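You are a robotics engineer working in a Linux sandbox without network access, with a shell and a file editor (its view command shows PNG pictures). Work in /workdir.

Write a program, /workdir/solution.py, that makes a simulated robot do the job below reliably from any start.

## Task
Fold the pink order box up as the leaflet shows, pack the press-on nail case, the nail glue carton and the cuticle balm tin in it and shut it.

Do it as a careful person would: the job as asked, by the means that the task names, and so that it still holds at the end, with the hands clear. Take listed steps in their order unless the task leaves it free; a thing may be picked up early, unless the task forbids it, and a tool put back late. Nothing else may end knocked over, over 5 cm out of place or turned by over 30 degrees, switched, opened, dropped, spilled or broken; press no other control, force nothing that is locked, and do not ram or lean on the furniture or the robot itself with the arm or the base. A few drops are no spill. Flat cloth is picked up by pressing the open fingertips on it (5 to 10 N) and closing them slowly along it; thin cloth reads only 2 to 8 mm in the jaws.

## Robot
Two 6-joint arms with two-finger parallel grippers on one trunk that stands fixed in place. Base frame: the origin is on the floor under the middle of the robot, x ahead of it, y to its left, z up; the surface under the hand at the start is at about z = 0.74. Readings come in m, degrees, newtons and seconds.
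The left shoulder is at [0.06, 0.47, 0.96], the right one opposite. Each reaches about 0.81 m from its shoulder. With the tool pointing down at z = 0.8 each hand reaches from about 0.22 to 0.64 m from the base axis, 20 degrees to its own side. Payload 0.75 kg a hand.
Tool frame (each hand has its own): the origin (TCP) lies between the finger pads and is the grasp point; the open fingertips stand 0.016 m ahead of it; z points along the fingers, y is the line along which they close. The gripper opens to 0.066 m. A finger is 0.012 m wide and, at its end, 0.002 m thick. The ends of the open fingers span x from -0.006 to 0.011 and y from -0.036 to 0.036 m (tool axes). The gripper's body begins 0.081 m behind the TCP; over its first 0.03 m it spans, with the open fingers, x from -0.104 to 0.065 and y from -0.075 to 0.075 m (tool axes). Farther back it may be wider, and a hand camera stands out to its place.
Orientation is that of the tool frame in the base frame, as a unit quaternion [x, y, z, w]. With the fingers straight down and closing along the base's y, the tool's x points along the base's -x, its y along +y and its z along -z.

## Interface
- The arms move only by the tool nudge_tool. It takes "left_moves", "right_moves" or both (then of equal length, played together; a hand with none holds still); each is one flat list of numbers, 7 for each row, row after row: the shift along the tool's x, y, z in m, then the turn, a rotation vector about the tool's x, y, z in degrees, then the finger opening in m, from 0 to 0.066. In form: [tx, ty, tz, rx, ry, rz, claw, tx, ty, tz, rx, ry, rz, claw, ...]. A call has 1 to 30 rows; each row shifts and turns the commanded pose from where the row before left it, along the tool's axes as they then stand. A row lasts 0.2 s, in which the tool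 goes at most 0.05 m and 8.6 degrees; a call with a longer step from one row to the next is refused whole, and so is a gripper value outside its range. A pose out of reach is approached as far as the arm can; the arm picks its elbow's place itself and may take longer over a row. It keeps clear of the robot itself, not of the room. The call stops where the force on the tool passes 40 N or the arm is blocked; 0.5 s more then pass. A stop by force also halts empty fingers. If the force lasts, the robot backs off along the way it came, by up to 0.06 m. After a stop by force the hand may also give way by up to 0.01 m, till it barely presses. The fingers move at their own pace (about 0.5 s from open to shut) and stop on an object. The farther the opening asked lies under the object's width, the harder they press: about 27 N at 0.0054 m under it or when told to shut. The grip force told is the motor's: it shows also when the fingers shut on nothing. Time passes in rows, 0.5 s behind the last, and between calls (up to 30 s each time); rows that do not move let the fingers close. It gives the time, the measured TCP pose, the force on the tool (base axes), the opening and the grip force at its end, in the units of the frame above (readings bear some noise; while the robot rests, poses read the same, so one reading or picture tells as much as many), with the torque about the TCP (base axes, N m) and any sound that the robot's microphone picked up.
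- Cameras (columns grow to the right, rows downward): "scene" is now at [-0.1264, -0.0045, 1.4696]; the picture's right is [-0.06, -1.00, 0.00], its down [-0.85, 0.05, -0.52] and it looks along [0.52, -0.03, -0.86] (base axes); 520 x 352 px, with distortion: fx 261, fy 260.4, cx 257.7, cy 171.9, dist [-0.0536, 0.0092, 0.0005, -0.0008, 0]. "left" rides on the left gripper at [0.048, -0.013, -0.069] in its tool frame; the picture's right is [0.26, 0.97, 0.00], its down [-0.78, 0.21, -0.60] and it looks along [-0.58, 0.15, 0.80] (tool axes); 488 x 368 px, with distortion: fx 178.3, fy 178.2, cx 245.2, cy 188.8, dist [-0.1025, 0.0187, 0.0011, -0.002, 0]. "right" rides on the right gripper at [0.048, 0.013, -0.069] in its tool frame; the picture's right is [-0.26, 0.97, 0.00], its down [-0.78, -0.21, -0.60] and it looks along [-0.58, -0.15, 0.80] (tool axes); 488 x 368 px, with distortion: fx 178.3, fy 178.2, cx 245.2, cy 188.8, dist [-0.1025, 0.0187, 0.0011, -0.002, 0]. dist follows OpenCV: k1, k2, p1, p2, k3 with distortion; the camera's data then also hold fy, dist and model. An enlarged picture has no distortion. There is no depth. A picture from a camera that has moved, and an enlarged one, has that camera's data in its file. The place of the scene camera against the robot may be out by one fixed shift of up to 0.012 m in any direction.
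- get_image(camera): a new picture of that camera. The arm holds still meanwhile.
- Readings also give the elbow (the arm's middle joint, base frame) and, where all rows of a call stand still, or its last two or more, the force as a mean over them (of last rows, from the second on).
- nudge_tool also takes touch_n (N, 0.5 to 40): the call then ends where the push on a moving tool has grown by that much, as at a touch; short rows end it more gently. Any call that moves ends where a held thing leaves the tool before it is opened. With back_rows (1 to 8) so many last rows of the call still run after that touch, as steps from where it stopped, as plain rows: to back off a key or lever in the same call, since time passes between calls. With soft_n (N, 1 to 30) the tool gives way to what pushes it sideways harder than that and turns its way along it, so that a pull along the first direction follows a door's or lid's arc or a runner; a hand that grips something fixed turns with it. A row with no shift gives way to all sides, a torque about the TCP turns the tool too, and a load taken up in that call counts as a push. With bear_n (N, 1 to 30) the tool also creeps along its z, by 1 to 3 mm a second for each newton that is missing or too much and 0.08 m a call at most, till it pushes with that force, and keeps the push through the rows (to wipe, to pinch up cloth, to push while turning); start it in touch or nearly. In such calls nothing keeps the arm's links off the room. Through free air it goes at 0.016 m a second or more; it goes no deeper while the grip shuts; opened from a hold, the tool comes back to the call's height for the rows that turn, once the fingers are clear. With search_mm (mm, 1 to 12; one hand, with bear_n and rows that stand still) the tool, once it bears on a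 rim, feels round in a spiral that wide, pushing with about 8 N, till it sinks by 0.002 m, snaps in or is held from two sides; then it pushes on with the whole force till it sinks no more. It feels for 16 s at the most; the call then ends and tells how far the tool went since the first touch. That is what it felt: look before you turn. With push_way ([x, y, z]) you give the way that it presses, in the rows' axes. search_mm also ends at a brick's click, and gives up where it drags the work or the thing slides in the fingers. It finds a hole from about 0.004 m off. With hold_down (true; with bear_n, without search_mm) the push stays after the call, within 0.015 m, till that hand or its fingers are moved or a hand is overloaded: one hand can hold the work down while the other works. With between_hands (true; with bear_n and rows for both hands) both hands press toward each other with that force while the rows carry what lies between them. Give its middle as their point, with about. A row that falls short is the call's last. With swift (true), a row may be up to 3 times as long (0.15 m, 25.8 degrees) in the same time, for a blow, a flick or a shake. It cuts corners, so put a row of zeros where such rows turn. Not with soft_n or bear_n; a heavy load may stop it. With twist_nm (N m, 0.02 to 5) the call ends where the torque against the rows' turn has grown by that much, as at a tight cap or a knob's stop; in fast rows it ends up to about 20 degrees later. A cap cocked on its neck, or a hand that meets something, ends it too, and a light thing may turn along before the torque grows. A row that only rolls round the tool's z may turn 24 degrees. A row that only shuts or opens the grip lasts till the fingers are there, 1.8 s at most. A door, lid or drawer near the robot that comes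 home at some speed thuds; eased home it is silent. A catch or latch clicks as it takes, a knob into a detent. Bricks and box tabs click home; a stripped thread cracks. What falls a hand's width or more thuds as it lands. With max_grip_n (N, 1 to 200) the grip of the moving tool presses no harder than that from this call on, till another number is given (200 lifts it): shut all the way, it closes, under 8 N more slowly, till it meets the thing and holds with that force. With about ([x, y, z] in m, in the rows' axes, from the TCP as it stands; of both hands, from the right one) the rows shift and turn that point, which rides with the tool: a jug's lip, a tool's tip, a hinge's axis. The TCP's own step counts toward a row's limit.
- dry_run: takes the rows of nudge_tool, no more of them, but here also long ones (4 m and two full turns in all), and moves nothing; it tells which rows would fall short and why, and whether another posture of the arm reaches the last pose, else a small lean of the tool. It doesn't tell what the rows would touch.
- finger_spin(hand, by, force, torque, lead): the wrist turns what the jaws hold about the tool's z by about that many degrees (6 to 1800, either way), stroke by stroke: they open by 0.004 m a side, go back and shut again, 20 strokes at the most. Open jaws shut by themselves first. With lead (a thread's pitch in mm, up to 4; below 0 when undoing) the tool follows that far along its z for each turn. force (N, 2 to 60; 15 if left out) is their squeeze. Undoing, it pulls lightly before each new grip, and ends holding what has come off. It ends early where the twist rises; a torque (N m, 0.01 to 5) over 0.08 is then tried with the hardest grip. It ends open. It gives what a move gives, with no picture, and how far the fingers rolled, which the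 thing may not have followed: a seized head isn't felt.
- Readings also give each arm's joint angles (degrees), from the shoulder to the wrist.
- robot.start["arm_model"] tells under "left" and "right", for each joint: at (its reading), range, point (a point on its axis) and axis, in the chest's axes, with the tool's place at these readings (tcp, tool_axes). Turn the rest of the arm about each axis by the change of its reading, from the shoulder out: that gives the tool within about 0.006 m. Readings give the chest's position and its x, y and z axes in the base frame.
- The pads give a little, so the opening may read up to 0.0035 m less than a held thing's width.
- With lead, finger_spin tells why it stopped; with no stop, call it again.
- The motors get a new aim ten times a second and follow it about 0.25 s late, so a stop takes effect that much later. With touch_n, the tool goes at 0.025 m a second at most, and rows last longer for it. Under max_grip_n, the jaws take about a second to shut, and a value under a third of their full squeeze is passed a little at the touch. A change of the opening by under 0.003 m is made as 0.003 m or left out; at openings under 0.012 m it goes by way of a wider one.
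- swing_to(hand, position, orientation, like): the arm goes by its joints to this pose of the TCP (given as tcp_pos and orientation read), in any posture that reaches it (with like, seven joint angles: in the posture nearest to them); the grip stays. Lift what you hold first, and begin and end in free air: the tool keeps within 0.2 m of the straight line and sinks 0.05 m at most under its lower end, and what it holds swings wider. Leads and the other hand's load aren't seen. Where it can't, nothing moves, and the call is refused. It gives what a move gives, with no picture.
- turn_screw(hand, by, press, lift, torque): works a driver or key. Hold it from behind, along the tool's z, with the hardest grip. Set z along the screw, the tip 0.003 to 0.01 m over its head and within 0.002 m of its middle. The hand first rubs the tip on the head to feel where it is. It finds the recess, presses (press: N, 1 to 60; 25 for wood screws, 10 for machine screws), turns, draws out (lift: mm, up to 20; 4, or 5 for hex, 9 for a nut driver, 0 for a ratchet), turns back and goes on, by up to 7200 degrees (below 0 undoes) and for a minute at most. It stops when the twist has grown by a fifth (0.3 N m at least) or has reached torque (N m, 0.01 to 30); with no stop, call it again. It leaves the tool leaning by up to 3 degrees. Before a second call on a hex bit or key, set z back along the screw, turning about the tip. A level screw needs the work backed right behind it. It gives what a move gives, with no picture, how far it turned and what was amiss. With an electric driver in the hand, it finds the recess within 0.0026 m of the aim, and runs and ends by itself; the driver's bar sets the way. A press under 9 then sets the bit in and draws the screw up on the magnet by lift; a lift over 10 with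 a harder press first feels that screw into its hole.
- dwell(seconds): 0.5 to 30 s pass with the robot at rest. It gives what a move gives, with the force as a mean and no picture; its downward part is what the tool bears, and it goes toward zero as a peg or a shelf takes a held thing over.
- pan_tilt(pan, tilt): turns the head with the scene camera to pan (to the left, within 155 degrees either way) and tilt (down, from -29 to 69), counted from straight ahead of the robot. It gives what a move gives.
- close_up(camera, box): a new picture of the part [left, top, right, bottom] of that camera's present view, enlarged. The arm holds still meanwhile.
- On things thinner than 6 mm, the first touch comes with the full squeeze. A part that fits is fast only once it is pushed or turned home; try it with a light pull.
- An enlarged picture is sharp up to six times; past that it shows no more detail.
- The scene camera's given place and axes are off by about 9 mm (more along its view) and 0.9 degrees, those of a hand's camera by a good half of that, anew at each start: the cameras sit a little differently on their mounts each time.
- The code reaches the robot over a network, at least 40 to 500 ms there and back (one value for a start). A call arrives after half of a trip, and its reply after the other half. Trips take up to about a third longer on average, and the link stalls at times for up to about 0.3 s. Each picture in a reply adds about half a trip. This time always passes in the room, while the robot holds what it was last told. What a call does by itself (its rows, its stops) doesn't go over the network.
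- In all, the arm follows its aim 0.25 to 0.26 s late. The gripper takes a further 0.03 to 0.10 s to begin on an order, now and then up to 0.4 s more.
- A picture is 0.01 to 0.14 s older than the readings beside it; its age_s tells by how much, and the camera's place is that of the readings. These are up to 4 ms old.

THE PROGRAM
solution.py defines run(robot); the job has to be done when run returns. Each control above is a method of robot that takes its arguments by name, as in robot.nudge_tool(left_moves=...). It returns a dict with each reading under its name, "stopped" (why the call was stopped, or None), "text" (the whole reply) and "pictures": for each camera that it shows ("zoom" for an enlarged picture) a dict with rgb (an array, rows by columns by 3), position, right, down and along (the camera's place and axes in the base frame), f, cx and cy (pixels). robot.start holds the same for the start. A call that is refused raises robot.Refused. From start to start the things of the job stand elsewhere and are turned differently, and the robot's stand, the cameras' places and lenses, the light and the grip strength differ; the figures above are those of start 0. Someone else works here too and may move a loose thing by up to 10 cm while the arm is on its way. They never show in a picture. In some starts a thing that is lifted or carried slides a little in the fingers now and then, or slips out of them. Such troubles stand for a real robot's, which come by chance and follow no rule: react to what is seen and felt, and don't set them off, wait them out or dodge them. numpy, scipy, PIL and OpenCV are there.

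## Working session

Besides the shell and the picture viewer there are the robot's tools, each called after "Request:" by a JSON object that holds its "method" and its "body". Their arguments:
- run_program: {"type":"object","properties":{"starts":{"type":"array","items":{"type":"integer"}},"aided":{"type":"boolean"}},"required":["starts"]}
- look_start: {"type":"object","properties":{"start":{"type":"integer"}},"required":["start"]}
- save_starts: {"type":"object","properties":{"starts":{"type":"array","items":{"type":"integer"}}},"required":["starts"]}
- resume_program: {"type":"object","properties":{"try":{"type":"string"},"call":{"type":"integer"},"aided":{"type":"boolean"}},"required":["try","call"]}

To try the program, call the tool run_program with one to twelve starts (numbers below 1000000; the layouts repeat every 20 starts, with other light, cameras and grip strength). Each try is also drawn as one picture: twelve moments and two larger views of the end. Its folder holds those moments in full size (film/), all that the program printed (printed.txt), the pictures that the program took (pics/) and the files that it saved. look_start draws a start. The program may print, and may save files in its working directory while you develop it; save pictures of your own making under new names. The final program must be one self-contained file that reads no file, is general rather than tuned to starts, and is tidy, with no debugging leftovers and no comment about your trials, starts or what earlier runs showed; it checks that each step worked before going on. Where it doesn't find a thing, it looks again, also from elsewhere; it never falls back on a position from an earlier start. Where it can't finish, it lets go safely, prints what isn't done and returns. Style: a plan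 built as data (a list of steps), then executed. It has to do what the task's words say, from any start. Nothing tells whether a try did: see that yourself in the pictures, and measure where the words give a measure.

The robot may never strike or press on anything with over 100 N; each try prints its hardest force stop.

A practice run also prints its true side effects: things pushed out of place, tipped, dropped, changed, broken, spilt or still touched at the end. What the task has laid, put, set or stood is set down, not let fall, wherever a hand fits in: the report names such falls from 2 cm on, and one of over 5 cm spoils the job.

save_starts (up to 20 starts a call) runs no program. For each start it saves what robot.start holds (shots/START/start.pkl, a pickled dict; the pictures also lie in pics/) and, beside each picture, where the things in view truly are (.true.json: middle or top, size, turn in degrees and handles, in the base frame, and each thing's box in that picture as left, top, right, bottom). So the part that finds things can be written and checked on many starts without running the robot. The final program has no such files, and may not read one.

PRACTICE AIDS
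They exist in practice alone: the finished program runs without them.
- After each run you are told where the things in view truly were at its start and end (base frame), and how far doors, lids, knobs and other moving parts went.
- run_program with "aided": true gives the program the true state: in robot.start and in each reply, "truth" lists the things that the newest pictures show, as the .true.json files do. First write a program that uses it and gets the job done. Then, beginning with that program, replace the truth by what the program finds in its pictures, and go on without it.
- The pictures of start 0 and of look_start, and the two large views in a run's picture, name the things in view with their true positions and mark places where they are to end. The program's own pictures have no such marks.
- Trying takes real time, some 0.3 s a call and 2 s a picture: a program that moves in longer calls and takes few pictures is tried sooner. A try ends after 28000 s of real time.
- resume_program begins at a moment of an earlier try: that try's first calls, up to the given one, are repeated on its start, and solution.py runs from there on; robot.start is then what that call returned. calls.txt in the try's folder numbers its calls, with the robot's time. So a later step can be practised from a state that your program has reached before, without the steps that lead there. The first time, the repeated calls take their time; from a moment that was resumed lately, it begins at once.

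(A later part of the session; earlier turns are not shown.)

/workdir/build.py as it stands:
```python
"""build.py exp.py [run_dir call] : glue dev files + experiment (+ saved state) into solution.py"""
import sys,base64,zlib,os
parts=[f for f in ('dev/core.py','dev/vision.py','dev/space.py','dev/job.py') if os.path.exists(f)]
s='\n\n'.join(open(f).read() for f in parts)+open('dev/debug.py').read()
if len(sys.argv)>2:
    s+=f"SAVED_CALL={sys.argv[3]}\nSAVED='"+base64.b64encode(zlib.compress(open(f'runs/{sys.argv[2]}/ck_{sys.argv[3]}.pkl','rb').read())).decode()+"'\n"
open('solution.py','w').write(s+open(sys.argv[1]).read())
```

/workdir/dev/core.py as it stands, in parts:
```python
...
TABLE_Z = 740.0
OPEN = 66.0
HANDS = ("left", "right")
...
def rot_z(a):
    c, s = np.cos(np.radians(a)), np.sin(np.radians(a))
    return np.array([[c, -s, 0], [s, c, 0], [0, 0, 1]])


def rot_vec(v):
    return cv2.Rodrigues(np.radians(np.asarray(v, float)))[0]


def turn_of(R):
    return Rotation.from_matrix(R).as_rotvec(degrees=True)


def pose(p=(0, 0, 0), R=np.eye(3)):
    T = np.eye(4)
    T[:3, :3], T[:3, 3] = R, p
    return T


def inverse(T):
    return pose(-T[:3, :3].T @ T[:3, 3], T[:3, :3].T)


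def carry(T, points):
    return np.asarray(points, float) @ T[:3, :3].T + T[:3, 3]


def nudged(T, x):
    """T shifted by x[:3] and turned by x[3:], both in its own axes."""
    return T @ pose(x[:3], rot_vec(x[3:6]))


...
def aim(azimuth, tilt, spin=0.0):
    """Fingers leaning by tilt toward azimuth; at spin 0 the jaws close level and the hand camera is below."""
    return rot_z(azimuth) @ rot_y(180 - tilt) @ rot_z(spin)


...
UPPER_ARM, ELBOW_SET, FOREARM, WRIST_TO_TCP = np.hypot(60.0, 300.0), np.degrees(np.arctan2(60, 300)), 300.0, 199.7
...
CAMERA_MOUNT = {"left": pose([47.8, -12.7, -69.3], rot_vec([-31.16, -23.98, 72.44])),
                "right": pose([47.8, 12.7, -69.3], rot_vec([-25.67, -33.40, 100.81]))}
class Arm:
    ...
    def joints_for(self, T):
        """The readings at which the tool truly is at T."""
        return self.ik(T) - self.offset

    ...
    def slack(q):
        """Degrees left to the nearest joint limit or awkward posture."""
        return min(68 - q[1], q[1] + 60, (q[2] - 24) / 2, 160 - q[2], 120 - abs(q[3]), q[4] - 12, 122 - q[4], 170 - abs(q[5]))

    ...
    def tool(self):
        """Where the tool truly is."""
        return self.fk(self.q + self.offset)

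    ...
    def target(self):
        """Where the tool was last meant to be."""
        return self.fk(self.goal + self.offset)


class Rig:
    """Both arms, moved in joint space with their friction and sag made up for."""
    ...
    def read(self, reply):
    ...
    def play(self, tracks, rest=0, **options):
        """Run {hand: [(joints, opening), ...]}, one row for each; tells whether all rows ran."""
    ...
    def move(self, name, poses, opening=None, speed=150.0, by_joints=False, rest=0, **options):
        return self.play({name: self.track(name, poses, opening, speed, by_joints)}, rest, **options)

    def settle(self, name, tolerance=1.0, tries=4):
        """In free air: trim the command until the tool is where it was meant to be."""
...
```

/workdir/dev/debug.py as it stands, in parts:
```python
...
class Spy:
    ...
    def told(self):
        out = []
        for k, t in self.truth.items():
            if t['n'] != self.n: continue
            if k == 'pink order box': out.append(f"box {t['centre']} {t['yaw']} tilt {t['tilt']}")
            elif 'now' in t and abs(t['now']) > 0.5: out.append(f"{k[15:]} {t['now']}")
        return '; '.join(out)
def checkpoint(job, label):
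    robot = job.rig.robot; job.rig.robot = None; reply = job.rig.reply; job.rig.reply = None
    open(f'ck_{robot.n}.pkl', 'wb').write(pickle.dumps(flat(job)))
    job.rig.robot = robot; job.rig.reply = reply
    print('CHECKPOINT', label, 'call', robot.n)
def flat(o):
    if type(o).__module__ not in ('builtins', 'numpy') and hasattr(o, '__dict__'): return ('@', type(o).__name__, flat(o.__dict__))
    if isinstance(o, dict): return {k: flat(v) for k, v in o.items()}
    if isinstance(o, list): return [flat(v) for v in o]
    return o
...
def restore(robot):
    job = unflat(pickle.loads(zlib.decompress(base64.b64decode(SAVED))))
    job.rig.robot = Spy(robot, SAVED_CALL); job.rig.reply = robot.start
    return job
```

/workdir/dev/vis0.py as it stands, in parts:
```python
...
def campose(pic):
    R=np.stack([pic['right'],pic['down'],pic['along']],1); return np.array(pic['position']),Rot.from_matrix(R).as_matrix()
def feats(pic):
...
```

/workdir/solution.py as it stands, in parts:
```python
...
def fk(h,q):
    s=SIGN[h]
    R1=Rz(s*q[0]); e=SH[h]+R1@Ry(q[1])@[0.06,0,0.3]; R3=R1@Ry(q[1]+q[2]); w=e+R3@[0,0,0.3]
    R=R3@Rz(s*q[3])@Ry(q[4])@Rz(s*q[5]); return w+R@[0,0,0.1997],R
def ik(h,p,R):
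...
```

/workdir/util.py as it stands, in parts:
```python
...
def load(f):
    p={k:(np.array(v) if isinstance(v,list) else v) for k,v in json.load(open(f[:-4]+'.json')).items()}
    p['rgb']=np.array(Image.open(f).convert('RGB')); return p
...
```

```bash
cd /workdir; cat > dev/vision.py <<'EOF'
# ---------------------------------------------------------------- the blank

CARD = 3.0
SIDE_X, WALL_Y, EAR_Y, WALL = 81.5, 66.6, 63.2, 47.1


def _panels():
    """name: (parent, point on the crease, crease axis, outline, which outline edges are cut), all lying flat."""
    def both(half):
        return half + [(-x, y) for x, y in half[::-1]]

    panels = {
        "base": (None, (0, 0), (1, 0), both([(81.5, -66.6), (81.5, 66.6)]), "----"),
        "front": ("base", (0, -66.6), (-1, 0), both([(81.5, -113.6), (81.5, -66.6)]), "c-c-"),
        "top": ("front", (0, -113.6), (-1, 0), both([(78.6, -120.4), (78.6, -113.6)]), "c-c-"),
        "inner": ("top", (0, -120.4), (-1, 0),
                  both([(27, -163.8), (29, -166.9), (60, -166.9), (62, -163.8), (76.1, -163.8), (78.6, -120.4)]), "ccccc-cccccc"),
        "back": ("base", (0, 66.6), (1, 0), both([(81.5, 66.6), (81.5, 113.7)]), "c-c-"),
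        "lid": ("back", (0, 113.7), (1, 0), both([(77, 113.7), (77, 236.5)]), "----"),
        "flap": ("lid", (0, 236.5), (1, 0), both([(71.2, 236.5), (60.8, 274.9)]), "ccc-")}
    for hand, s in (("left", -1), ("right", 1)):
        for name, parent, at, axis, outline, cuts in (
                ("side", "base", (81.5, 0), (0, -s), [(81.5, -63.2), (128.7, -63.2), (128.7, 63.2), (81.5, 63.2)], "-c--"),
                ("front ear", hand + " side", (0, -63.2), (-1, 0),
                 [(83.2, -121.8), (117, -121.8), (126.8, -101), (126.8, -63.2), (83.2, -63.2)], "ccc-c"),
                ("back ear", hand + " side", (0, 63.2), (1, 0),
                 [(83.2, 63.2), (126.6, 63.2), (126.6, 98), (117, 116.5), (83.2, 116.5)], "-cccc"),
                ("wing", "lid", (77, 0), (0, -s),
                 [(77, 119), (87, 122.5), (97, 131.6), (108, 148), (115.6, 163), (115.6, 215.2), (77, 229.3)], "cccccc-")):
            panels[f"{hand} {name}"] = (parent, (s * at[0], at[1]), axis, [(s * x, y) for x, y in outline], cuts)
    return panels


PANELS = _panels()
CREASES = [name for name in PANELS if name != "base"]


def panel_poses(angles):
    """For each panel the motion that takes it from the flat blank to where it is."""
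    poses = {"base": np.eye(4)}
    for name in CREASES:
        parent, at, axis = PANELS[name][:3]
        R = rot_vec(np.array([*axis, 0.0]) * angles.get(name, 0.0))
        at = np.array([*at, CARD / 2])
        poses[name] = poses[parent] @ pose(at - R @ at, R)
    return poses


def edge_samples(name, step, kinds="c"):
    """Points along a panel's edges, with the outward normal of each."""
    outline, cuts = np.array(PANELS[name][3], float), PANELS[name][4]
    points, normals = [], []
    for a, b, cut in zip(outline, np.roll(outline, -1, 0), cuts):
        length = np.linalg.norm(b - a)
        if cut not in kinds or length < 8:
            continue
        along = (b - a) / length
        normal = np.array([along[1], -along[0]])
        normal *= np.sign(normal @ (a - outline.mean(0)))
        count = max(1, int((length - 4) / step))
        for u in (np.arange(count) + 0.5) / count:
            points.append([*(a + along * (2 + u * (length - 4))), CARD])
            normals.append([*normal, 0])
    return np.array(points).reshape(-1, 3), np.array(normals).reshape(-1, 3)


def in_blank(points):
    found = np.zeros(len(points), bool)
    for panel in PANELS.values():
        outline = np.array(panel[3], np.float32)
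        found |= [cv2.pointPolygonTest(outline, (float(x), float(y)), False) >= 0 for x, y in points[:, :2]]
    return found


def _flat_outline():
    points, normals = (np.vstack(part) for part in zip(*(edge_samples(name, 6) for name in PANELS)))
    free = ~(in_blank(points + 4 * normals) | in_blank(points + 9 * normals))
    return points[free], normals[free]


FLAT_POINTS, FLAT_NORMALS = _flat_outline()


def on_table(x, y, yaw):
    return pose([x, y, TABLE_Z], rot_z(yaw))


# ---------------------------------------------------------------- pictures

class Picture:
    """One picture with its lens. Camera poses have x to the right, y down and z along the view."""

    def __init__(self, data):
        self.rgb = np.asarray(data["rgb"])
        self.focal = np.array([data["f"], data.get("fy", data["f"])], float)
        self.centre = np.array([data["cx"], data["cy"]], float)
        self.dist = np.array(data.get("dist", np.zeros(5)), float)
        axes = np.stack([data["right"], data["down"], data["along"]], 1)
        self.given = pose(np.array(data["position"]) * 1000, Rotation.from_matrix(axes).as_matrix())
        self.camera = self.given

    @property
    def grey(self):
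        return self.rgb.astype(np.float32).mean(2)

    @property
    def magenta(self):
        return self.rgb.astype(np.float32) @ np.array([1, -2, 1], np.float32)

    def project(self, points, camera=None):
        """Pixels of the points, and which of them lie in the picture."""
        d = carry(inverse(self.camera if camera is None else camera), points)
        x, y = np.moveaxis(d[..., :2] / np.maximum(d[..., 2:], 0.1), -1, 0)
        k1, k2, p1, p2, _ = self.dist
        r2 = x * x + y * y
        gain = 1 + k1 * np.minimum(r2, 4) + k2 * np.minimum(r2, 4) ** 2
        uv = np.stack([x * gain + 2 * p1 * x * y + p2 * (r2 + 2 * x * x), y * gain + p1 * (r2 + 2 * y * y) + 2 * p2 * x * y], -1)
        uv = uv * self.focal + self.centre
        size = np.array(self.rgb.shape[1::-1])
        return uv, (d[..., 2] > 10) & (r2 < 4) & np.all((uv > 3) & (uv < size - 4), -1)

    def top_view(self, xs, ys, z, frame=np.eye(4)):
        """The level plane at height z of the frame, as an array [x, y]; black where it is not in the picture."""
        X, Y = np.meshgrid(xs, ys, indexing="ij")
        uv, seen = self.project(carry(frame, np.stack([X, Y, np.full(X.shape, float(z))], -1)))
        uv = np.clip(uv, -9, 9999).astype(np.float32)
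        return cv2.remap(self.rgb, uv[..., 0], uv[..., 1], cv2.INTER_LINEAR).astype(np.float32) * seen[..., None]

    def profiles(self, layers, points, along, outward, reach):
        """Cuts through the layers across the picture of each edge point, at half-pixel steps."""
        uv, seen = self.project(points)
        t = self.project(points + 0.5 * along)[0] - uv
        t /= np.linalg.norm(t, axis=1)[:, None] + 1e-9
        n = np.stack([t[:, 1], -t[:, 0]], 1)
        n *= np.where(np.sum((self.project(points + 0.5 * outward)[0] - uv) * n, 1) < 0, -1, 1)[:, None]
        steps = np.arange(-reach - 4, reach + 4.01, 0.5)
        grid = uv[:, None, None] + steps[:, None, None] * n[:, None, None] + np.array([-1.5, 0, 1.5])[:, None] * t[:, None, None]
        cuts = [map_coordinates(layer, [grid[..., 1], grid[..., 0]], order=1, mode="nearest").mean(2) for layer in layers]
        return uv, n, seen, cuts


def shifted(cuts, by):
    return cuts[:, 8 + by:cuts.shape[1] - 8 + by]


def drop(cuts):
    return shifted(cuts, -2) - shifted(cuts, 2) + 0.5 * (shifted(cuts, -1) - shifted(cuts, 1))


def best_step(score, allowed):
    """Offset in pixels and height of the highest allowed peak of each row."""
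    peak = np.zeros_like(allowed)
    peak[:, 1:-1] = (score[:, 1:-1] >= score[:, :-2]) & (score[:, 1:-1] >= score[:, 2:])
    height = np.where(peak & allowed, score, 0)
    rows, k = np.arange(len(score)), np.clip(height.argmax(1), 1, score.shape[1] - 2)
    a, b, c = score[rows, k - 1], score[rows, k], score[rows, k + 1]
    fine = np.clip(0.5 * (a - c) / np.minimum(a - 2 * b + c, -1e-3), -1, 1)
    return (k + fine - (score.shape[1] - 1) / 2) / 2, height.max(1)


def pink_edges(picture, points, outward, reach):
    """Where pink ends against something that is not the robot, near each point of a flat outline."""
    uv, n, seen, (m, v) = picture.profiles((picture.magenta, picture.grey), points, np.cross(outward, [0, 0, 1]), outward, reach)
    inside = shifted(m, -6)
    allowed = (shifted(v, 8) > 0.35 * shifted(v, -8)) & (inside > 0.1 * shifted(v, -6)) & (inside > 15) & (shifted(m, 6) < 0.45 * inside)
    offset, height = best_step(drop(m), allowed)
    return seen & (height > 12), uv + offset[:, None] * n, n


def pink_mask(view):
    grey = view.mean(2)
    return (view @ np.array([1, -2, 1], np.float32) > 0.18 * grey) & (grey > 60) & (view[..., 0] > view[..., 2])


def find_flat_blank(picture):
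    """Rough place of the flat blank, by trying its outline at every turn; None if it is not in the picture."""
    step, half = 4.0, 72
    xs, ys = np.arange(-200, 1100, step), np.arange(-950, 950, step)
    view = picture.top_view(xs, ys, TABLE_Z + CARD)
    pink = pink_mask(view)
    votes = np.where(pink, 1, np.where(view.mean(2) > 70, -1, 0)).astype(np.float32)
    best = (0, None)
    for yaw in np.arange(-180, 180, 3.0):
        shape = np.zeros((2 * half + 1,) * 2, np.uint8)
        for panel in PANELS.values():
            corners = np.array(panel[3]) @ rot_z(yaw)[:2, :2].T / step + half
            cv2.fillPoly(shape, [np.round(corners[:, ::-1] * 16).astype(np.int32)], 1, shift=4)
        rim = cv2.dilate(shape, np.ones((7, 7), np.uint8)) - shape
        score = cv2.matchTemplate(votes, shape.astype(np.float32) - rim, cv2.TM_CCORR) / shape.sum()
        i, j = np.unravel_index(score.argmax(), score.shape)
        if score[i, j] > best[0]:
            best = (score[i, j], np.array([xs[i + half], ys[j + half], yaw]))
    return best[1] if best[0] > 0.6 else None


# ---------------------------------------------------------------- calibration

FINGER = np.array([[-0.9, -0.15, 15.5], [9.0, -0.15, 15.5], [-0.9, 1.3, 15.5], [9.0, 1.3, 15.5],
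                   [-11.9, 2.9, -15], [15.3, 2.9, -15], [-11.9, 14.05, -15], [15.3, 14.05, -15]])


def finger_edges(picture, mount, gap, reach):
    """The outline of both fingertips in a hand's picture: tool points, where they are seen and the normals there."""
    points, along, outward = [], [], []
    for side in (-1, 1):
        corners = (FINGER + [0, gap / 2, 0]) * [1, side, 1]
        d = carry(inverse(mount), corners)
        hull = list(cv2.convexHull((1000 * d[:, :2] / d[:, 2:]).astype(np.float32), returnPoints=False).ravel())
        for a, b in zip(hull, hull[1:] + hull[:1]):
            if (a, b).count(5) or min(a, b) >= 4 or abs(a - b) == 2:
                continue
            for u in np.linspace(0.15, 0.85, 8 if max(a, b) >= 4 else 3):
                points.append(corners[a] + u * (corners[b] - corners[a]))
                along.append((corners[b] - corners[a]) / 30)
                outward.append((points[-1] - corners.mean(0)) / 10)
    points, camera = np.array(points), picture.camera
    picture.camera = mount
    uv, n, seen, (v,) = picture.profiles((picture.grey,), points, np.array(along), np.array(outward), reach)
    picture.camera = camera
    offset, height = best_step(-drop(v), (shifted(v, -6) < 0.6 * shifted(v, 6)) & (shifted(v, 6) > 60))
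    found = seen & (height > 30)
    return points[found], (uv + offset[:, None] * n)[found], n[found]


def robust_fit(residuals, start, scale):
    return least_squares(residuals, start, loss="soft_l1" if scale > 1 else "cauchy", f_scale=scale, max_nfev=25, x_scale="jac").x


def place_camera(picture, blank, reaches=(24, 16, 10, 6, 3, 2)):
    """Refine a picture's camera pose against the flat blank; returns the edges that agree with it."""
    points, outward = carry(blank, FLAT_POINTS), FLAT_NORMALS @ blank[:3, :3].T
    first, x = picture.camera, np.zeros(6)
    for reach in reaches:
        found, seen_at, n = pink_edges(picture, points, outward, reach)

        def misses(x):
            return np.sum((picture.project(points[found], nudged(first, x))[0] - seen_at[found]) * n[found], 1)

        x = robust_fit(lambda x: np.r_[misses(x), x / [10, 10, 10, 3, 3, 3]], x, max(0.4, reach / 8))
        picture.camera = nudged(first, x)
    keep = np.abs(misses(x)) < 1
    return FLAT_POINTS[found][keep], seen_at[found][keep], n[found][keep]


def calibrate(arms, place, scene_views, hand_views):
    """Fit the blank's place, the joint offsets and all camera mounts to the views of the flat blank.

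    scene_views holds (picture, edges), hand_views (hand, joints, picture, edges, finger edges).
    Returns the blank's place, the scene camera's correction and the median miss of each hand view in pixels."""
    spread = np.r_[[30, 30, 5], [7, 7, 12, 0.6, 0.6, 0.6], np.tile([1, 0.7, 0.7, 2.5, 1.5, 3, 6, 6, 8, 0.35, 0.35, 0.35], 2)]
    part = {"left": slice(9, 21), "right": slice(21, 33)}

    def across(picture, camera, points, seen_at, n):
        return np.sum((picture.project(points, camera)[0] - seen_at) * n, 1)

    def misses(x):
        blank = on_table(*(place + x[:3]))
        out = [across(picture, nudged(picture.given, x[3:9]), carry(blank, edges[0]), *edges[1:]) for picture, edges in scene_views]
        for k, (name, q, picture, edges, fingers) in enumerate(hand_views):
            own = x[part[name]]
            mount = nudged(CAMERA_MOUNT[name], own[6:])
            camera = arms[name].fk(q + own[:6] + x[33 + 6 * k:39 + 6 * k]) @ mount
            out.append(np.r_[across(picture, camera, carry(blank, edges[0]), *edges[1:]), across(picture, mount, *fingers)])
        return out

    spread = np.r_[spread, np.tile([0.06, 0.1, 0.1, 0.15, 0.15, 0.15], len(hand_views))]
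    x = np.zeros(len(spread))
    for scale in (6, 3, 1, 0.5, 0.5):
        r = np.concatenate(misses(x))
        J = np.stack([(np.concatenate(misses(x + 0.01 * e)) - r) / 0.01 for e in np.eye(len(x))], 1)
        weight = 1 / (1 + (r / scale) ** 2) if scale < 6 else np.ones(len(r))
        x -= np.linalg.solve(J.T @ (J * weight[:, None]) + np.diag(spread ** -2.0), J.T @ (r * weight) + x / spread ** 2)
    for name, arm in arms.items():
        arm.offset, arm.mount = x[part[name]][:6], nudged(CAMERA_MOUNT[name], x[part[name]][6:])
    return place + x[:3], x[3:9], x[33:].reshape(-1, 6), [np.median(np.abs(r)) for r in misses(x)]
EOF
cat > dev/space.py <<'EOF'
# ---------------------------------------------------------------- room for the hands

PLATE_X, PLATE_TOP = 195.0, 850.0


def _block(xs, ys, zs):
    return [(x, y, z) for x in xs for y in ys for z in zs]


GRIPPER_BODY = np.array(_block((-25, 20), (-75, -38, 0, 38, 75), (-81, -111)) + _block((35, 65), (-22, 22), (-60, -90))
                        + _block((-60, -104), (-22, 22), (-85, -135)) + _block((-30, 30), (-30, 30), (-140, -180, -225)), float)


def hand_points(opening, body=True):
    """Points on the outside of the gripper, in its own axes."""
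    finger = np.array(_block((-1, 9), (1,), (15.5,)) + _block((-12, 16), (3, 14), (-15,)) + _block((-22, 22), (5, 22), (-42, -75)), float)
    finger[:, 1] += opening / 2
    return np.vstack([finger, finger * [1, -1, 1]] + [GRIPPER_BODY] * body)


def plate_gap(points):
    """Distance of the nearest point from the robot's own plate."""
    return np.min(np.maximum(points[:, 0] - PLATE_X, points[:, 2] - PLATE_TOP))
EOF
cat > dev/job.py <<'EOF'
# ---------------------------------------------------------------- the job

PARK = {"left": pose([300, 400, 1010], aim(0, 0)), "right": pose([290, -400, 1020], aim(0, 0))}
CRUISE_Z = 900.0


class Job:
    def __init__(self, robot):
        self.rig = Rig(robot)
        self.place = None
        self.angles = dict.fromkeys(CREASES, 0.0)
        self.scene_fix = np.zeros(6)

    @property
    def box(self):
        return on_table(*self.place)

    def scene(self, box=None):
        robot = self.rig.robot
        reply = robot.get_image(camera="scene") if box is None else robot.close_up(camera="scene", box=[int(v) for v in box])
        picture = Picture(next(iter(reply["pictures"].values())))
        picture.camera = nudged(picture.given, self.scene_fix)
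        return picture

    def zoom_on(self, points, margin=6):
        uv = self.overview.project(points)[0]
        size = np.array(self.overview.rgb.shape[1::-1])
        span = min(1.0, np.max((np.ptp(uv, axis=0) + 2 * margin) / size))
        half = max(span, 1 / 6) * size / 2
        middle = np.clip((uv.min(0) + uv.max(0)) / 2, half, size - half)
        return self.scene(np.round(np.r_[middle - half, middle + half]))

    def hand_picture(self, name):
        arm = self.rig.arms[name]
        picture = Picture(self.rig.robot.get_image(camera=name)["pictures"][name])
        picture.camera = arm.tool @ arm.mount
        return picture

    def park(self, name):
        arm = self.rig.arms[name]
        self.rig.move(name, [PARK[name]], OPEN, speed=220, by_joints=True)

    def find_blank(self):
        for name in HANDS:
            self.park(name)
            self.rig.read(self.rig.robot.swing_to(hand=name, position=list(PARK[name][:3, 3] / 1000), orientation=[0, 1, 0, 0]))
            arm = self.rig.arms[name]
            arm.told, arm.goal, arm.lead = PARK[name], arm.ik(PARK[name]), np.zeros(6)
        self.rig.robot.pan_tilt(pan=0, tilt=56)
        self.overview = self.scene()
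        self.place = find_flat_blank(self.overview)

    def survey_poses(self, name, count=6):
        """Poses over the blank that tell most about the arm's errors."""
        arm, rng = self.rig.arms[name], np.random.default_rng(0)
        lens = Picture(self.rig.robot.start["pictures"][name])
        points = carry(self.box, FLAT_POINTS[::3])
        choices = []
        for _ in range(6000):
            q = np.r_[0, 0, 0, rng.uniform(-50, 50), rng.uniform(25, 110), rng.uniform(-130, 130)]
            wrist = carry(self.box, rng.uniform([-300, -300, 150], [300, 200, 340]))
            q[:3] = arm.ik(pose(wrist + [0, 0, WRIST_TO_TCP]))[:3]
            T = arm.fk(q)
            hand = carry(T, hand_points(OPEN))
            if arm.slack(q) < 4 or hand[:, 2].min() < TABLE_Z + 60 or plate_gap(hand) < 35 or T[2, 2] > -0.5:
                continue
            if carry(inverse(self.box), hand)[:, 1].max() > 230:
                continue
            uv, seen = lens.project(points, T @ arm.mount)
            seen &= (uv[:, 1] < 0.5 * lens.rgb.shape[0]) | (np.abs(uv[:, 0] - lens.centre[0]) < 50)
            if seen.mean() > 0.45 and np.linalg.norm(T[:3, 3] - self.box[:3, 3]) < 260:
                J = [inverse(T) @ arm.fk(q + e) for e in np.eye(6)]
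                J = np.array([np.r_[d[:3, 3], 3 * turn_of(d[:3, :3])] for d in J]).T
                J = np.hstack([J, np.eye(6)[:, 3:] * 3, np.vstack([T[:2, :3].T, np.zeros((3, 2))])])
                choices.append((q, seen.mean() * J.T @ J))
            if len(choices) == 150:
                break
        known, chosen = np.eye(11), []
        for _ in range(min(count, len(choices))):
            q, gain = choices.pop(int(np.argmax([np.linalg.slogdet(known + gain)[1] for _, gain in choices])))
            known = known + gain
            chosen.append(q)
        return [arm.fk(q) for q in sorted(chosen, key=lambda q: q[5])]

    def hop(self, name, T, opening=None, height=CRUISE_Z):
        arm = self.rig.arms[name]
        qa, qb = arm.goal + arm.offset, arm.ik(T)
        way = []
        for t in (0.25, 0.5, 0.75):
            M = arm.fk(qa + (qb - qa) * t)
            M[2, 3] += max(0, TABLE_Z + 70 - carry(M, hand_points(OPEN))[:, 2].min())
            way.append(M if arm.slack(arm.joints_for(M)) > 0 else arm.fk(qa + (qb - qa) * t))
        return self.rig.move(name, way + [T], opening, speed=220, by_joints=True, rest=2)

    def calibrate(self):
        close = self.zoom_on(carry(self.box, FLAT_POINTS))
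        scene_views = [(close, place_camera(close, self.box))]
        hand_views = []
        for name in HANDS:
            arm = self.rig.arms[name]
            for k, T in enumerate(self.survey_poses(name)):
                self.hop(name, T, (OPEN, 45.0)[k % 2])
                self.rig.read(self.rig.robot.dwell(seconds=1.0))
                picture = self.hand_picture(name)
                hand_views.append((name, arm.q, arm.gap, picture, place_camera(picture, self.box)))
            self.hop(name, PARK[name], OPEN)
        place = self.place
        for reach in (0, 5, 2):
            views = [(name, q, picture, edges, finger_edges(picture, self.rig.arms[name].mount, gap, reach or 20) if reach else (np.zeros((0, 3)), np.zeros((0, 2)), np.zeros((0, 2))))
                     for name, q, gap, picture, edges in hand_views]
            self.place, self.scene_fix, play, misses = calibrate(self.rig.arms, place, scene_views, views)
            print('cal', reach, self.place, self.scene_fix, np.array(misses))
            for arm in self.rig.arms.values(): print('   ', arm.offset, arm.mount[:3, 3], turn_of(inverse(CAMERA_MOUNT[arm.name])[:3, :3] @ arm.mount[:3, :3]))
        print([(len(v[3][0]), len(v[4][0])) for v in views]); print('play rms', play.std(0))
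        self.overview.camera = nudged(self.overview.given, self.scene_fix)
EOF
cat > e.py <<'EOF'
def run(robot):
    import time
    job=Job(Spy(robot)); t=time.process_time()
    job.find_blank(); print(job.place,time.process_time()-t)
    for a in job.rig.arms.values(): print(a.q-a.goal)
    job.calibrate(); print(time.process_time()-t)
    checkpoint(job,'calibrated')
EOF
python3 build.py e.py; python3 - <<'EOF'
import pickle,json,time
exec(open('/workdir/solution.py').read())
for i in range(20):
    s=pickle.load(open(f'/workdir/shots/{i}/start.pkl','rb'))
    b=[t for t in json.load(open(f'/workdir/shots/{i}/pics/000_scene.true.json'))['things'] if t['name']=='pink order box'][0]
    t=time.time(); r=find_flat_blank(Picture(s['pictures']['scene']))
    class R: start=s
    j=Job(R); j.place=np.r_[np.array(b['centre'][:2])*1000,b['yaw']]
    print(i,None if r is None else r-j.place,[len(j.survey_poses(h)) for h in HANDS] if i in (0,18,19,13) else '',round(time.time()-t,1))
EOF
```

```text
0 [22. -8.  1.] [6, 6] 1.8
1 [ 3. -9. -1.]  0.2
2 [-8.  7. -1.]  0.2
3 [5. 1. 2.]  0.2
4 [-11.   9.   1.]  0.2
5 [13. 29. -1.]  0.2
6 [-12.  -3.   0.]  0.2
7 [  2. -10.  -1.]  0.2
8 [23. -7.  0.]  0.2
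9 [  6. -13.   1.]  0.2
10 [ 3. -2.  0.]  0.2
11 [ 2. -3. -2.]  0.2
12 [19.  0.  2.]  0.2
13 [3. 7. 0.] [6, 6] 1.9
14 [-26.   7.   1.]  0.2
15 [-21.  15.  -1.]  0.2
16 [ 8. -3. -1.]  0.2
17 [23. 29. -1.]  0.2
18 [ 4. -2. -2.] [6, 6] 1.8
19 [ 1. -6.  2.] [6, 6] 1.8
```

```bash
cd /workdir; python3 - <<'EOF'
s=open('dev/vision.py').read()
a=s.index('def find_flat_blank'); b=s.index('# ---------------------------------------------------------------- calibration')
s=s[:a]+'''def find_flat_blank(picture, near=None):
    """Rough place of the flat blank and the share of it that was seen, by trying its outline at every turn."""
    step, half = 4.0, 76
    if near is None:
        xs, ys, yaws = np.arange(-200, 1100, step), np.arange(-950, 950, step), np.arange(-180, 180, 3.0)
    else:
        around = np.arange(-half - 14, half + 15) * step
        xs, ys, yaws = near[0] + around, near[1] + around, near[2] + np.arange(-8, 9, 2.0)
    view = picture.top_view(xs, ys, TABLE_Z + CARD)
    votes = np.where(pink_mask(view), 1, np.where(view.mean(2) > 70, -1, 0)).astype(np.float32)
    place, share = near, 0.0
    for yaw in yaws:
        shape = np.zeros((2 * half + 1,) * 2, np.uint8)
        for panel in PANELS.values():
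            corners = np.array(panel[3]) @ rot_z(yaw)[:2, :2].T / step + half
            cv2.fillPoly(shape, [np.round(corners[:, ::-1] * 16).astype(np.int32)], 1, shift=4)
        rim = cv2.dilate(shape, np.ones((9, 9), np.uint8)) - shape
        score = cv2.matchTemplate(votes, shape.astype(np.float32) - rim, cv2.TM_CCORR)
        i, j = np.unravel_index(score.argmax(), score.shape)
        if score[i, j] / shape.sum() > share:
            place, share = np.array([xs[i + half], ys[j + half], yaw]), score[i, j] / shape.sum()
    return place, share


'''+s[b:]
s=s.replace('''def place_camera(picture, blank, reaches=(24, 16, 10, 6, 3, 2)):
    """Refine a picture's camera pose against the flat blank; returns the edges that agree with it."""
''','''def place_camera(picture, place, reaches=(14, 10, 6, 3, 2)):
    """Refine a picture's camera pose against the flat blank; returns the edges that agree with it."""
    blank = on_table(*place)
    picture.camera = blank @ inverse(on_table(*find_flat_blank(picture, place)[0])) @ picture.camera
''')
s=s.replace("(view @ np.array([1, -2, 1], np.float32) > 0.18 * grey) & (grey > 60)","(view @ np.array([1, -2, 1], np.float32) > np.minimum(0.18 * grey, 22)) & (grey > 60)")
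open('dev/vision.py','w').write(s)
s=open('dev/job.py').read()
s=s.replace("self.place = find_flat_blank(self.overview)","self.place, share = find_flat_blank(self.overview)").replace("place_camera(close, self.box)","place_camera(close, self.place)").replace("place_camera(picture, self.box)","place_camera(picture, self.place)")
open('dev/job.py','w').write(s)
EOF
python3 build.py e.py
```

```text
(no output)
```

Request:
{"method": "run_program", "body": {"starts": [19,5], "aided": true}}

```text
start 19: the program ran to its end; ended at 121 s after 50 calls; force stops 0; side effects: none; picture: runs/007_start19/film.png
truly, at the start (base frame, m): pink order box middle [0.359, 0.096, 0.741], turned -107.0 degrees; press-on nail case middle [0.453, 0.309, 0.756], turned -89.0 degrees; pink order box inside top [0.361, 0.095, 0.743], turned -107.0 degrees; nail glue carton middle [0.373, 0.308, 0.756], turned -89.0 degrees; cuticle balm tin middle [0.298, 0.307, 0.756], turned -89.0 degrees; pink order box right front ear middle [0.241, 0.021, 0.741], turned to -0.0 degrees (shut 90.0, open 0.0); pink order box right side middle [0.329, -0.005, 0.741], turned to -0.0 degrees (shut 90.0, open 0.0); pink order box front wall middle [0.273, 0.121, 0.741], turned to -0.0 degrees (shut 90.0, open 0.0); pink order box wall top middle [0.247, 0.129, 0.741], turned to -0.0 degrees (shut 90.0, open 0.0); pink order box inner wall middle [0.221, 0.137, 0.741], turned to 0.0 degrees (shut 90.0, open 0.0); pink order box right back ear middle [0.415, -0.03, 0.741], turned to 0.0 degrees (shut 90.0, open 0.0); pink order box back wall middle [0.446, 0.07, 0.741], turned to -0.0 degrees (shut 90.0, open 0.0); pink order box left front ear middle [0.3, 0.223, 0.741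], turned to -0.0 degrees (shut 90.0, open 0.0); pink order box left side middle [0.389, 0.196, 0.741], turned to -0.0 degrees (shut 90.0, open 0.0); order board middle [0.373, 0.308, 0.744], turned -89.0 degrees; pink order box right lid wing middle [0.503, -0.046, 0.741], turned to 0.0 degrees (shut 90.0, open 0.0)
truly, at the end (base frame, m): pink order box middle [0.359, 0.096, 0.741], turned -107.0 degrees; press-on nail case middle [0.453, 0.309, 0.756], turned -89.0 degrees; pink order box inside top [0.361, 0.095, 0.743], turned -107.0 degrees; nail glue carton middle [0.373, 0.308, 0.756], turned -89.0 degrees; cuticle balm tin middle [0.298, 0.307, 0.756], turned -89.0 degrees; order board middle [0.373, 0.308, 0.744], turned -89.0 degrees; pink order box left front ear middle [0.3, 0.223, 0.741], turned to -0.0 degrees (shut 90.0, open 0.0); pink order box left side middle [0.389, 0.196, 0.741], turned to -0.0 degrees (shut 90.0, open 0.0); pink order box inner wall middle [0.221, 0.137, 0.741], turned to 0.0 degrees (shut 90.0, open 0.0); pink order box wall top middle [0.247, 0.129, 0.741], turned to -0.0 degrees (shut 90.0, open 0.0); pink order box front wall middle [0.273, 0.121, 0.741], turned to -0.0 degrees (shut 90.0, open 0.0); towel middle [0.533, 0.594, 0.762], its own corners [[0.627, 0.651, 0.744], [0.539, 0.599, 0.743], [0.374, 0.561, 0.763], [0.589, 0.666, 0.758]], 30% lying open; pink order box left back ear middle [0.475, 0.171, 0.741], turned to 0.0 degrees (shut 90.0, open 0.0)
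truly, parts that move: pink order box right front ear turns from 90 (shut) to 0 (open) degrees: -0 at the start, -0 to -0 on the way, -0 at the end; pink order box right side turns from 90 (shut) to 0 (open) degrees: -0 at the start, -0 to -0 on the way, -0 at the end; pink order box front wall turns from 90 (shut) to 0 (open) degrees: -0 at the start, -0 to -0 on the way, -0 at the end; pink order box wall top turns from 90 (shut) to 0 (open) degrees: -0 at the start, -0 to -0 on the way, -0 at the end; pink order box inner wall turns from 90 (shut) to 0 (open) degrees: 0 at the start, 0 to 0 on the way, 0 at the end; pink order box right back ear turns from 90 (shut) to 0 (open) degrees: 0 at the start, 0 to 0 on the way, 0 at the end; pink order box back wall turns from 90 (shut) to 0 (open) degrees: -0 at the start, -0 to -0 on the way, -0 at the end; pink order box left front ear turns from 90 (shut) to 0 (open) degrees: -0 at the start, -0 to -0 on the way, -0 at the end
[ 348.   90. -108.] 0.20506426700000002
[ 0.2   0.07  0.58 -0.16 -0.1  -0.  ]
[-0.08 -0.3   0.88  0.1  -0.25 -0.1 ]
cal 0 [ 358.02   97.98 -106.71] [  2.52 -13.18   8.77  -0.26  -0.71   0.62] [0.12 0.11 0.13 0.18 0.12 0.12 0.1  0.17 0.13 0.2  0.09 0.17 0.09]
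    [-0.7   0.29  0.22  2.41 -0.58 -3.4 ] [ 53.77 -18.84 -64.4 ] [-0.22  0.11  0.04]
    [-0.79 -0.08 -0.21  2.42  0.38  2.61] [ 49.01  12.97 -72.91] [-0.66  0.13  0.14]
cal 5 [ 358.16   97.2  -106.8 ] [  2.61 -13.22   8.76  -0.27  -0.66   0.69] [0.12 0.11 0.14 0.16 0.14 0.12 0.1  0.16 0.14 0.19 0.09 0.15 0.09]
    [-0.76  0.29  0.13  2.42 -0.55 -3.25] [ 53.72 -19.12 -63.78] [-0.22  0.18 -0.04]
    [-0.85  0.05 -0.29  2.46  0.42  2.31] [ 49.45  12.85 -74.03] [-0.69 -0.03  0.35]
cal 2 [ 358.16   97.21 -106.8 ] [  2.62 -13.22   8.76  -0.27  -0.66   0.69] [0.12 0.11 0.13 0.16 0.14 0.12 0.1  0.16 0.14 0.19 0.09 0.14 0.09]
    [-0.76  0.29  0.13  2.42 -0.55 -3.26] [ 53.72 -19.12 -63.79] [-0.22  0.18 -0.03]
    [-0.85  0.05 -0.29  2.46  0.42  2.32] [ 49.44  12.84 -74.01] [-0.69 -0.02  0.34]
[(150, 38), (149, 37), (117, 38), (153, 38), (157, 38), (153, 30), (150, 38), (117, 38), (125, 37), (130, 38), (153, 34), (100, 38)]
play rms [0.02 0.04 0.03 0.02 0.04 0.05]
6.509828747
CHECKPOINT calibrated call 50

start 5: the program ran to its end; ended at 118 s after 50 calls; force stops 0; side effects: none; picture: runs/007_start5/film.png
truly, at the start (base frame, m): pink order box middle [0.327, -0.139, 0.741], turned -146.0 degrees; press-on nail case middle [0.509, -0.004, 0.756], turned -132.0 degrees; pink order box inside top [0.328, -0.14, 0.743], turned -146.0 degrees; nail glue carton middle [0.45, 0.05, 0.756], turned -132.0 degrees; cuticle balm tin middle [0.394, 0.1, 0.756], turned -132.0 degrees; pink order box left front ear middle [0.362, -0.003, 0.741], turned to -0.0 degrees (shut 90.0, open 0.0); order board middle [0.45, 0.05, 0.744], turned -132.0 degrees; pink order box back wall middle [0.378, -0.214, 0.741], turned to -0.0 degrees (shut 90.0, open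 0.0); pink order box right side middle [0.24, -0.198, 0.741], turned to -0.0 degrees (shut 90.0, open 0.0); pink order box front wall middle [0.276, -0.064, 0.741], turned to -0.0 degrees (shut 90.0, open 0.0); pink order box inner wall middle [0.246, -0.02, 0.741], turned to 0.0 degrees (shut 90.0, open 0.0); pink order box left side middle [0.414, -0.08, 0.741], turned to -0.0 degrees (shut 90.0, open 0.0); pink order box wall top middle [0.261, -0.042, 0.741], turned to -0.0 degrees (shut 90.0, open 0.0); pink order box right back ear middle [0.29, -0.272, 0.741], turned to 0.0 degrees (shut 90.0, open 0.0); pink order box right front ear middle [0.188, -0.121, 0.741], turned to -0.0 degrees (shut 90.0, open 0.0); pink order box left back ear middle [0.464, -0.154, 0.741], turned to 0.0 degrees (shut 90.0, open 0.0)
truly, at the end (base frame, m): pink order box middle [0.327, -0.139, 0.741], turned -146.0 degrees; press-on nail case middle [0.509, -0.004, 0.756], turned -132.0 degrees; pink order box inside top [0.328, -0.14, 0.743], turned -146.0 degrees; nail glue carton middle [0.45, 0.05, 0.756], turned -132.0 degrees; cuticle balm tin middle [0.394, 0.1, 0.756], turned -132.0 degrees; pink order box right lid wing middle [0.349, -0.339, 0.741], turned to 0.0 degrees (shut 90.0, open 0.0); pink order box right back ear middle [0.29, -0.272, 0.741], turned to 0.0 degrees (shut 90.0, open 0.0); pink order box lid middle [0.425, -0.284, 0.741], turned to -0.0 degrees (shut 90.0, open 0.0); pink order box lid flap middle [0.471, -0.35, 0.741], turned to 0.0 degrees (shut 90.0, open 0.0); pink order box back wall middle [0.378, -0.214, 0.741], turned to -0.0 degrees (shut 90.0, open 0.0); pink order box right side middle [0.24, -0.198, 0.741], turned to -0.0 degrees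 (shut 90.0, open 0.0); order box leaflet middle [0.623, -0.416, 0.873], turned -135.0 degrees; pink order box left lid wing middle [0.505, -0.233, 0.741], turned to 0.0 degrees (shut 90.0, open 0.0); pink order box right front ear middle [0.188, -0.121, 0.741], turned to -0.0 degrees (shut 90.0, open 0.0); pink order box left back ear middle [0.464, -0.154, 0.741], turned to 0.0 degrees (shut 90.0, open 0.0); pink order box front wall middle [0.276, -0.064, 0.741], turned to -0.0 degrees (shut 90.0, open 0.0)
truly, parts that move: pink order box left front ear turns from 90 (shut) to 0 (open) degrees: -0 at the start, -0 to -0 on the way, -0 at the end; pink order box back wall turns from 90 (shut) to 0 (open) degrees: -0 at the start, -0 to -0 on the way, -0 at the end; pink order box right side turns from 90 (shut) to 0 (open) degrees: -0 at the start, -0 to -0 on the way, -0 at the end; pink order box front wall turns from 90 (shut) to 0 (open) degrees: -0 at the start, -0 to -0 on the way, -0 at the end; pink order box inner wall turns from 90 (shut) to 0 (open) degrees: 0 at the start, 0 to 0 on the way, 0 at the end; pink order box left side turns from 90 (shut) to 0 (open) degrees: -0 at the start, -0 to -0 on the way, -0 at the end; pink order box wall top turns from 90 (shut) to 0 (open) degrees: -0 at the start, -0 to -0 on the way, -0 at the end; pink order box right back ear turns from 90 (shut) to 0 (open) degrees: 0 at the start, 0 to 0 on the way, 0 at the end
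[ 340. -110. -147.] 0.24302700499999996
[ 0.02  0.13  0.61  0.03 -0.02 -0.1 ]
[-0.   -0.02  0.73  0.02 -0.24  0.22]
cal 0 [ 321.2  -137.93 -145.99] [  9.65   3.08 -16.3   -0.46   0.98   0.15] [0.15 0.19 0.1  0.13 0.08 0.11 0.09 0.12 0.12 0.2  0.14 0.17 0.16]
    [ 0.22 -0.06 -0.08 -1.6   0.63  3.73] [ 46.14 -13.87 -67.6 ] [-0.45  0.04  0.1 ]
    [-0.75 -0.34  0.23  1.26  2.01  0.08] [ 44.71  18.14 -76.59] [-0.32  0.09  0.05]
cal 5 [ 320.38 -138.47 -146.1 ] [  9.47   3.46 -16.69  -0.47   1.03   0.24] [0.15 0.13 0.1  0.1  0.08 0.11 0.11 0.12 0.13 0.16 0.1  0.14 0.11]
    [ 0.17 -0.23  0.07 -1.63  0.6   4.22] [ 45.94 -13.91 -66.59] [-0.45  0.28 -0.28]
    [-0.8  -0.1   0.14  1.36  2.05 -0.14] [ 45.63  18.   -78.01] [-0.37 -0.03  0.21]
cal 2 [ 320.39 -138.46 -146.1 ] [  9.47   3.45 -16.69  -0.47   1.03   0.24] [0.15 0.13 0.1  0.1  0.09 0.11 0.11 0.12 0.13 0.16 0.1  0.14 0.1 ]
    [ 0.17 -0.23  0.07 -1.63  0.6   4.21] [ 45.95 -13.9  -66.6 ] [-0.45  0.27 -0.27]
    [-0.8  -0.1   0.14  1.36  2.05 -0.13] [ 45.62  17.99 -78.01] [-0.37 -0.03  0.21]
[(128, 38), (118, 34), (139, 38), (132, 38), (148, 29), (148, 33), (142, 37), (132, 38), (77, 37), (130, 38), (112, 38), (74, 30)]
play rms [0.02 0.05 0.03 0.04 0.06 0.03]
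6.7583948949999995
CHECKPOINT calibrated call 50
```

```bash
cd /workdir
cat >> dev/debug.py <<'EOF'
def tipoff(side, o): return np.array([4, side * (o / 2 + 0.6), 15.5])
class X:
    def __init__(s, job): s.job = job; s.rig = job.rig; s.side = {'left': 0, 'right': 0}; s.R = {}
    def T(s, h, P, R=None, side=None, o=None):
        a = s.rig.arms[h]; o = a.opening if o is None else o
        R = s.R[h] = (inverse(s.job.box) @ a.target)[:3, :3] if R is None else R
        if side == 'low': side = -1 if R[2, 1] > 0 else 1
        if side is not None: s.side[h] = side
        return s.job.box @ pose(np.array(P, float) - R @ tipoff(s.side[h], o), R)
    def tell(s, h, P=None):
        a = s.rig.arms[h]; M = inverse(s.job.box) @ a.tool; B = s.job.box[:3, :3]
        print(h[0], '' if P is None else np.round(P, 1), 'is', carry(M, tipoff(s.side[h], a.gap)).round(1), 'rot', (B.T @ turn_of(a.tool[:3, :3] @ a.target[:3, :3].T)).round(1), 'F', (B.T @ a.force).round(1), 'gap %.1f' % a.gap)
    def hop(s, h, P, R=None, side=None, o=None):
        s.job.hop(h, s.T(h, P, R, side, o), o); s.tell(h, P)
    def go(s, h, P, R=None, side=None, o=None, speed=60, settle=0, quiet=0, **kw):
        s.rig.move(h, [s.T(h, P, R, side, o)], o, speed=speed, **kw)
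        if settle: s.rig.settle(h)
        if not quiet: s.tell(h, P)
    def see(s, cam='scene', pts=None):
        if cam == 'scene': p = s.job.zoom_on(carry(s.job.box, pts if pts is not None else [(x, y, z) for x in (-130, 130) for y in (-130, 130) for z in (0, 50)]))
        else: p = s.job.hand_picture(cam)
        print('   SEE', s.rig.robot.n, cam, s.rig.robot.told()); return p
EOF
cat > e.py <<'EOF'
def run(robot):
    job=restore(robot); x=X(job)
    x.hop('left',[-45,0,60],aim(0,35),0,66)
    x.go('left',[-45,0,12],settle=1)
    x.go('left',[-45,0,-3],speed=20)
    x.hop('right',[150,0,60],aim(180,40,90),'low',66)
    x.go('right',[142,0,10],settle=1)
    x.go('right',[142,0,-2],speed=20)
    checkpoint(job,'ready')
    x.see('right'); x.see()
    for X_ in (132,126,120,114):
        x.go('right',[X_,0,-2],speed=20); x.see()
    x.see('right'); x.tell('left')
    for X_,z in ((114,5),(110,15),(100,25),(85,30)):
        x.go('right',[X_,0,z],speed=20); x.see()
    x.see('right'); x.tell('left')
    checkpoint(job,'up')
EOF
python3 build.py e.py 007_start19 50
```

```text
(no output)
```

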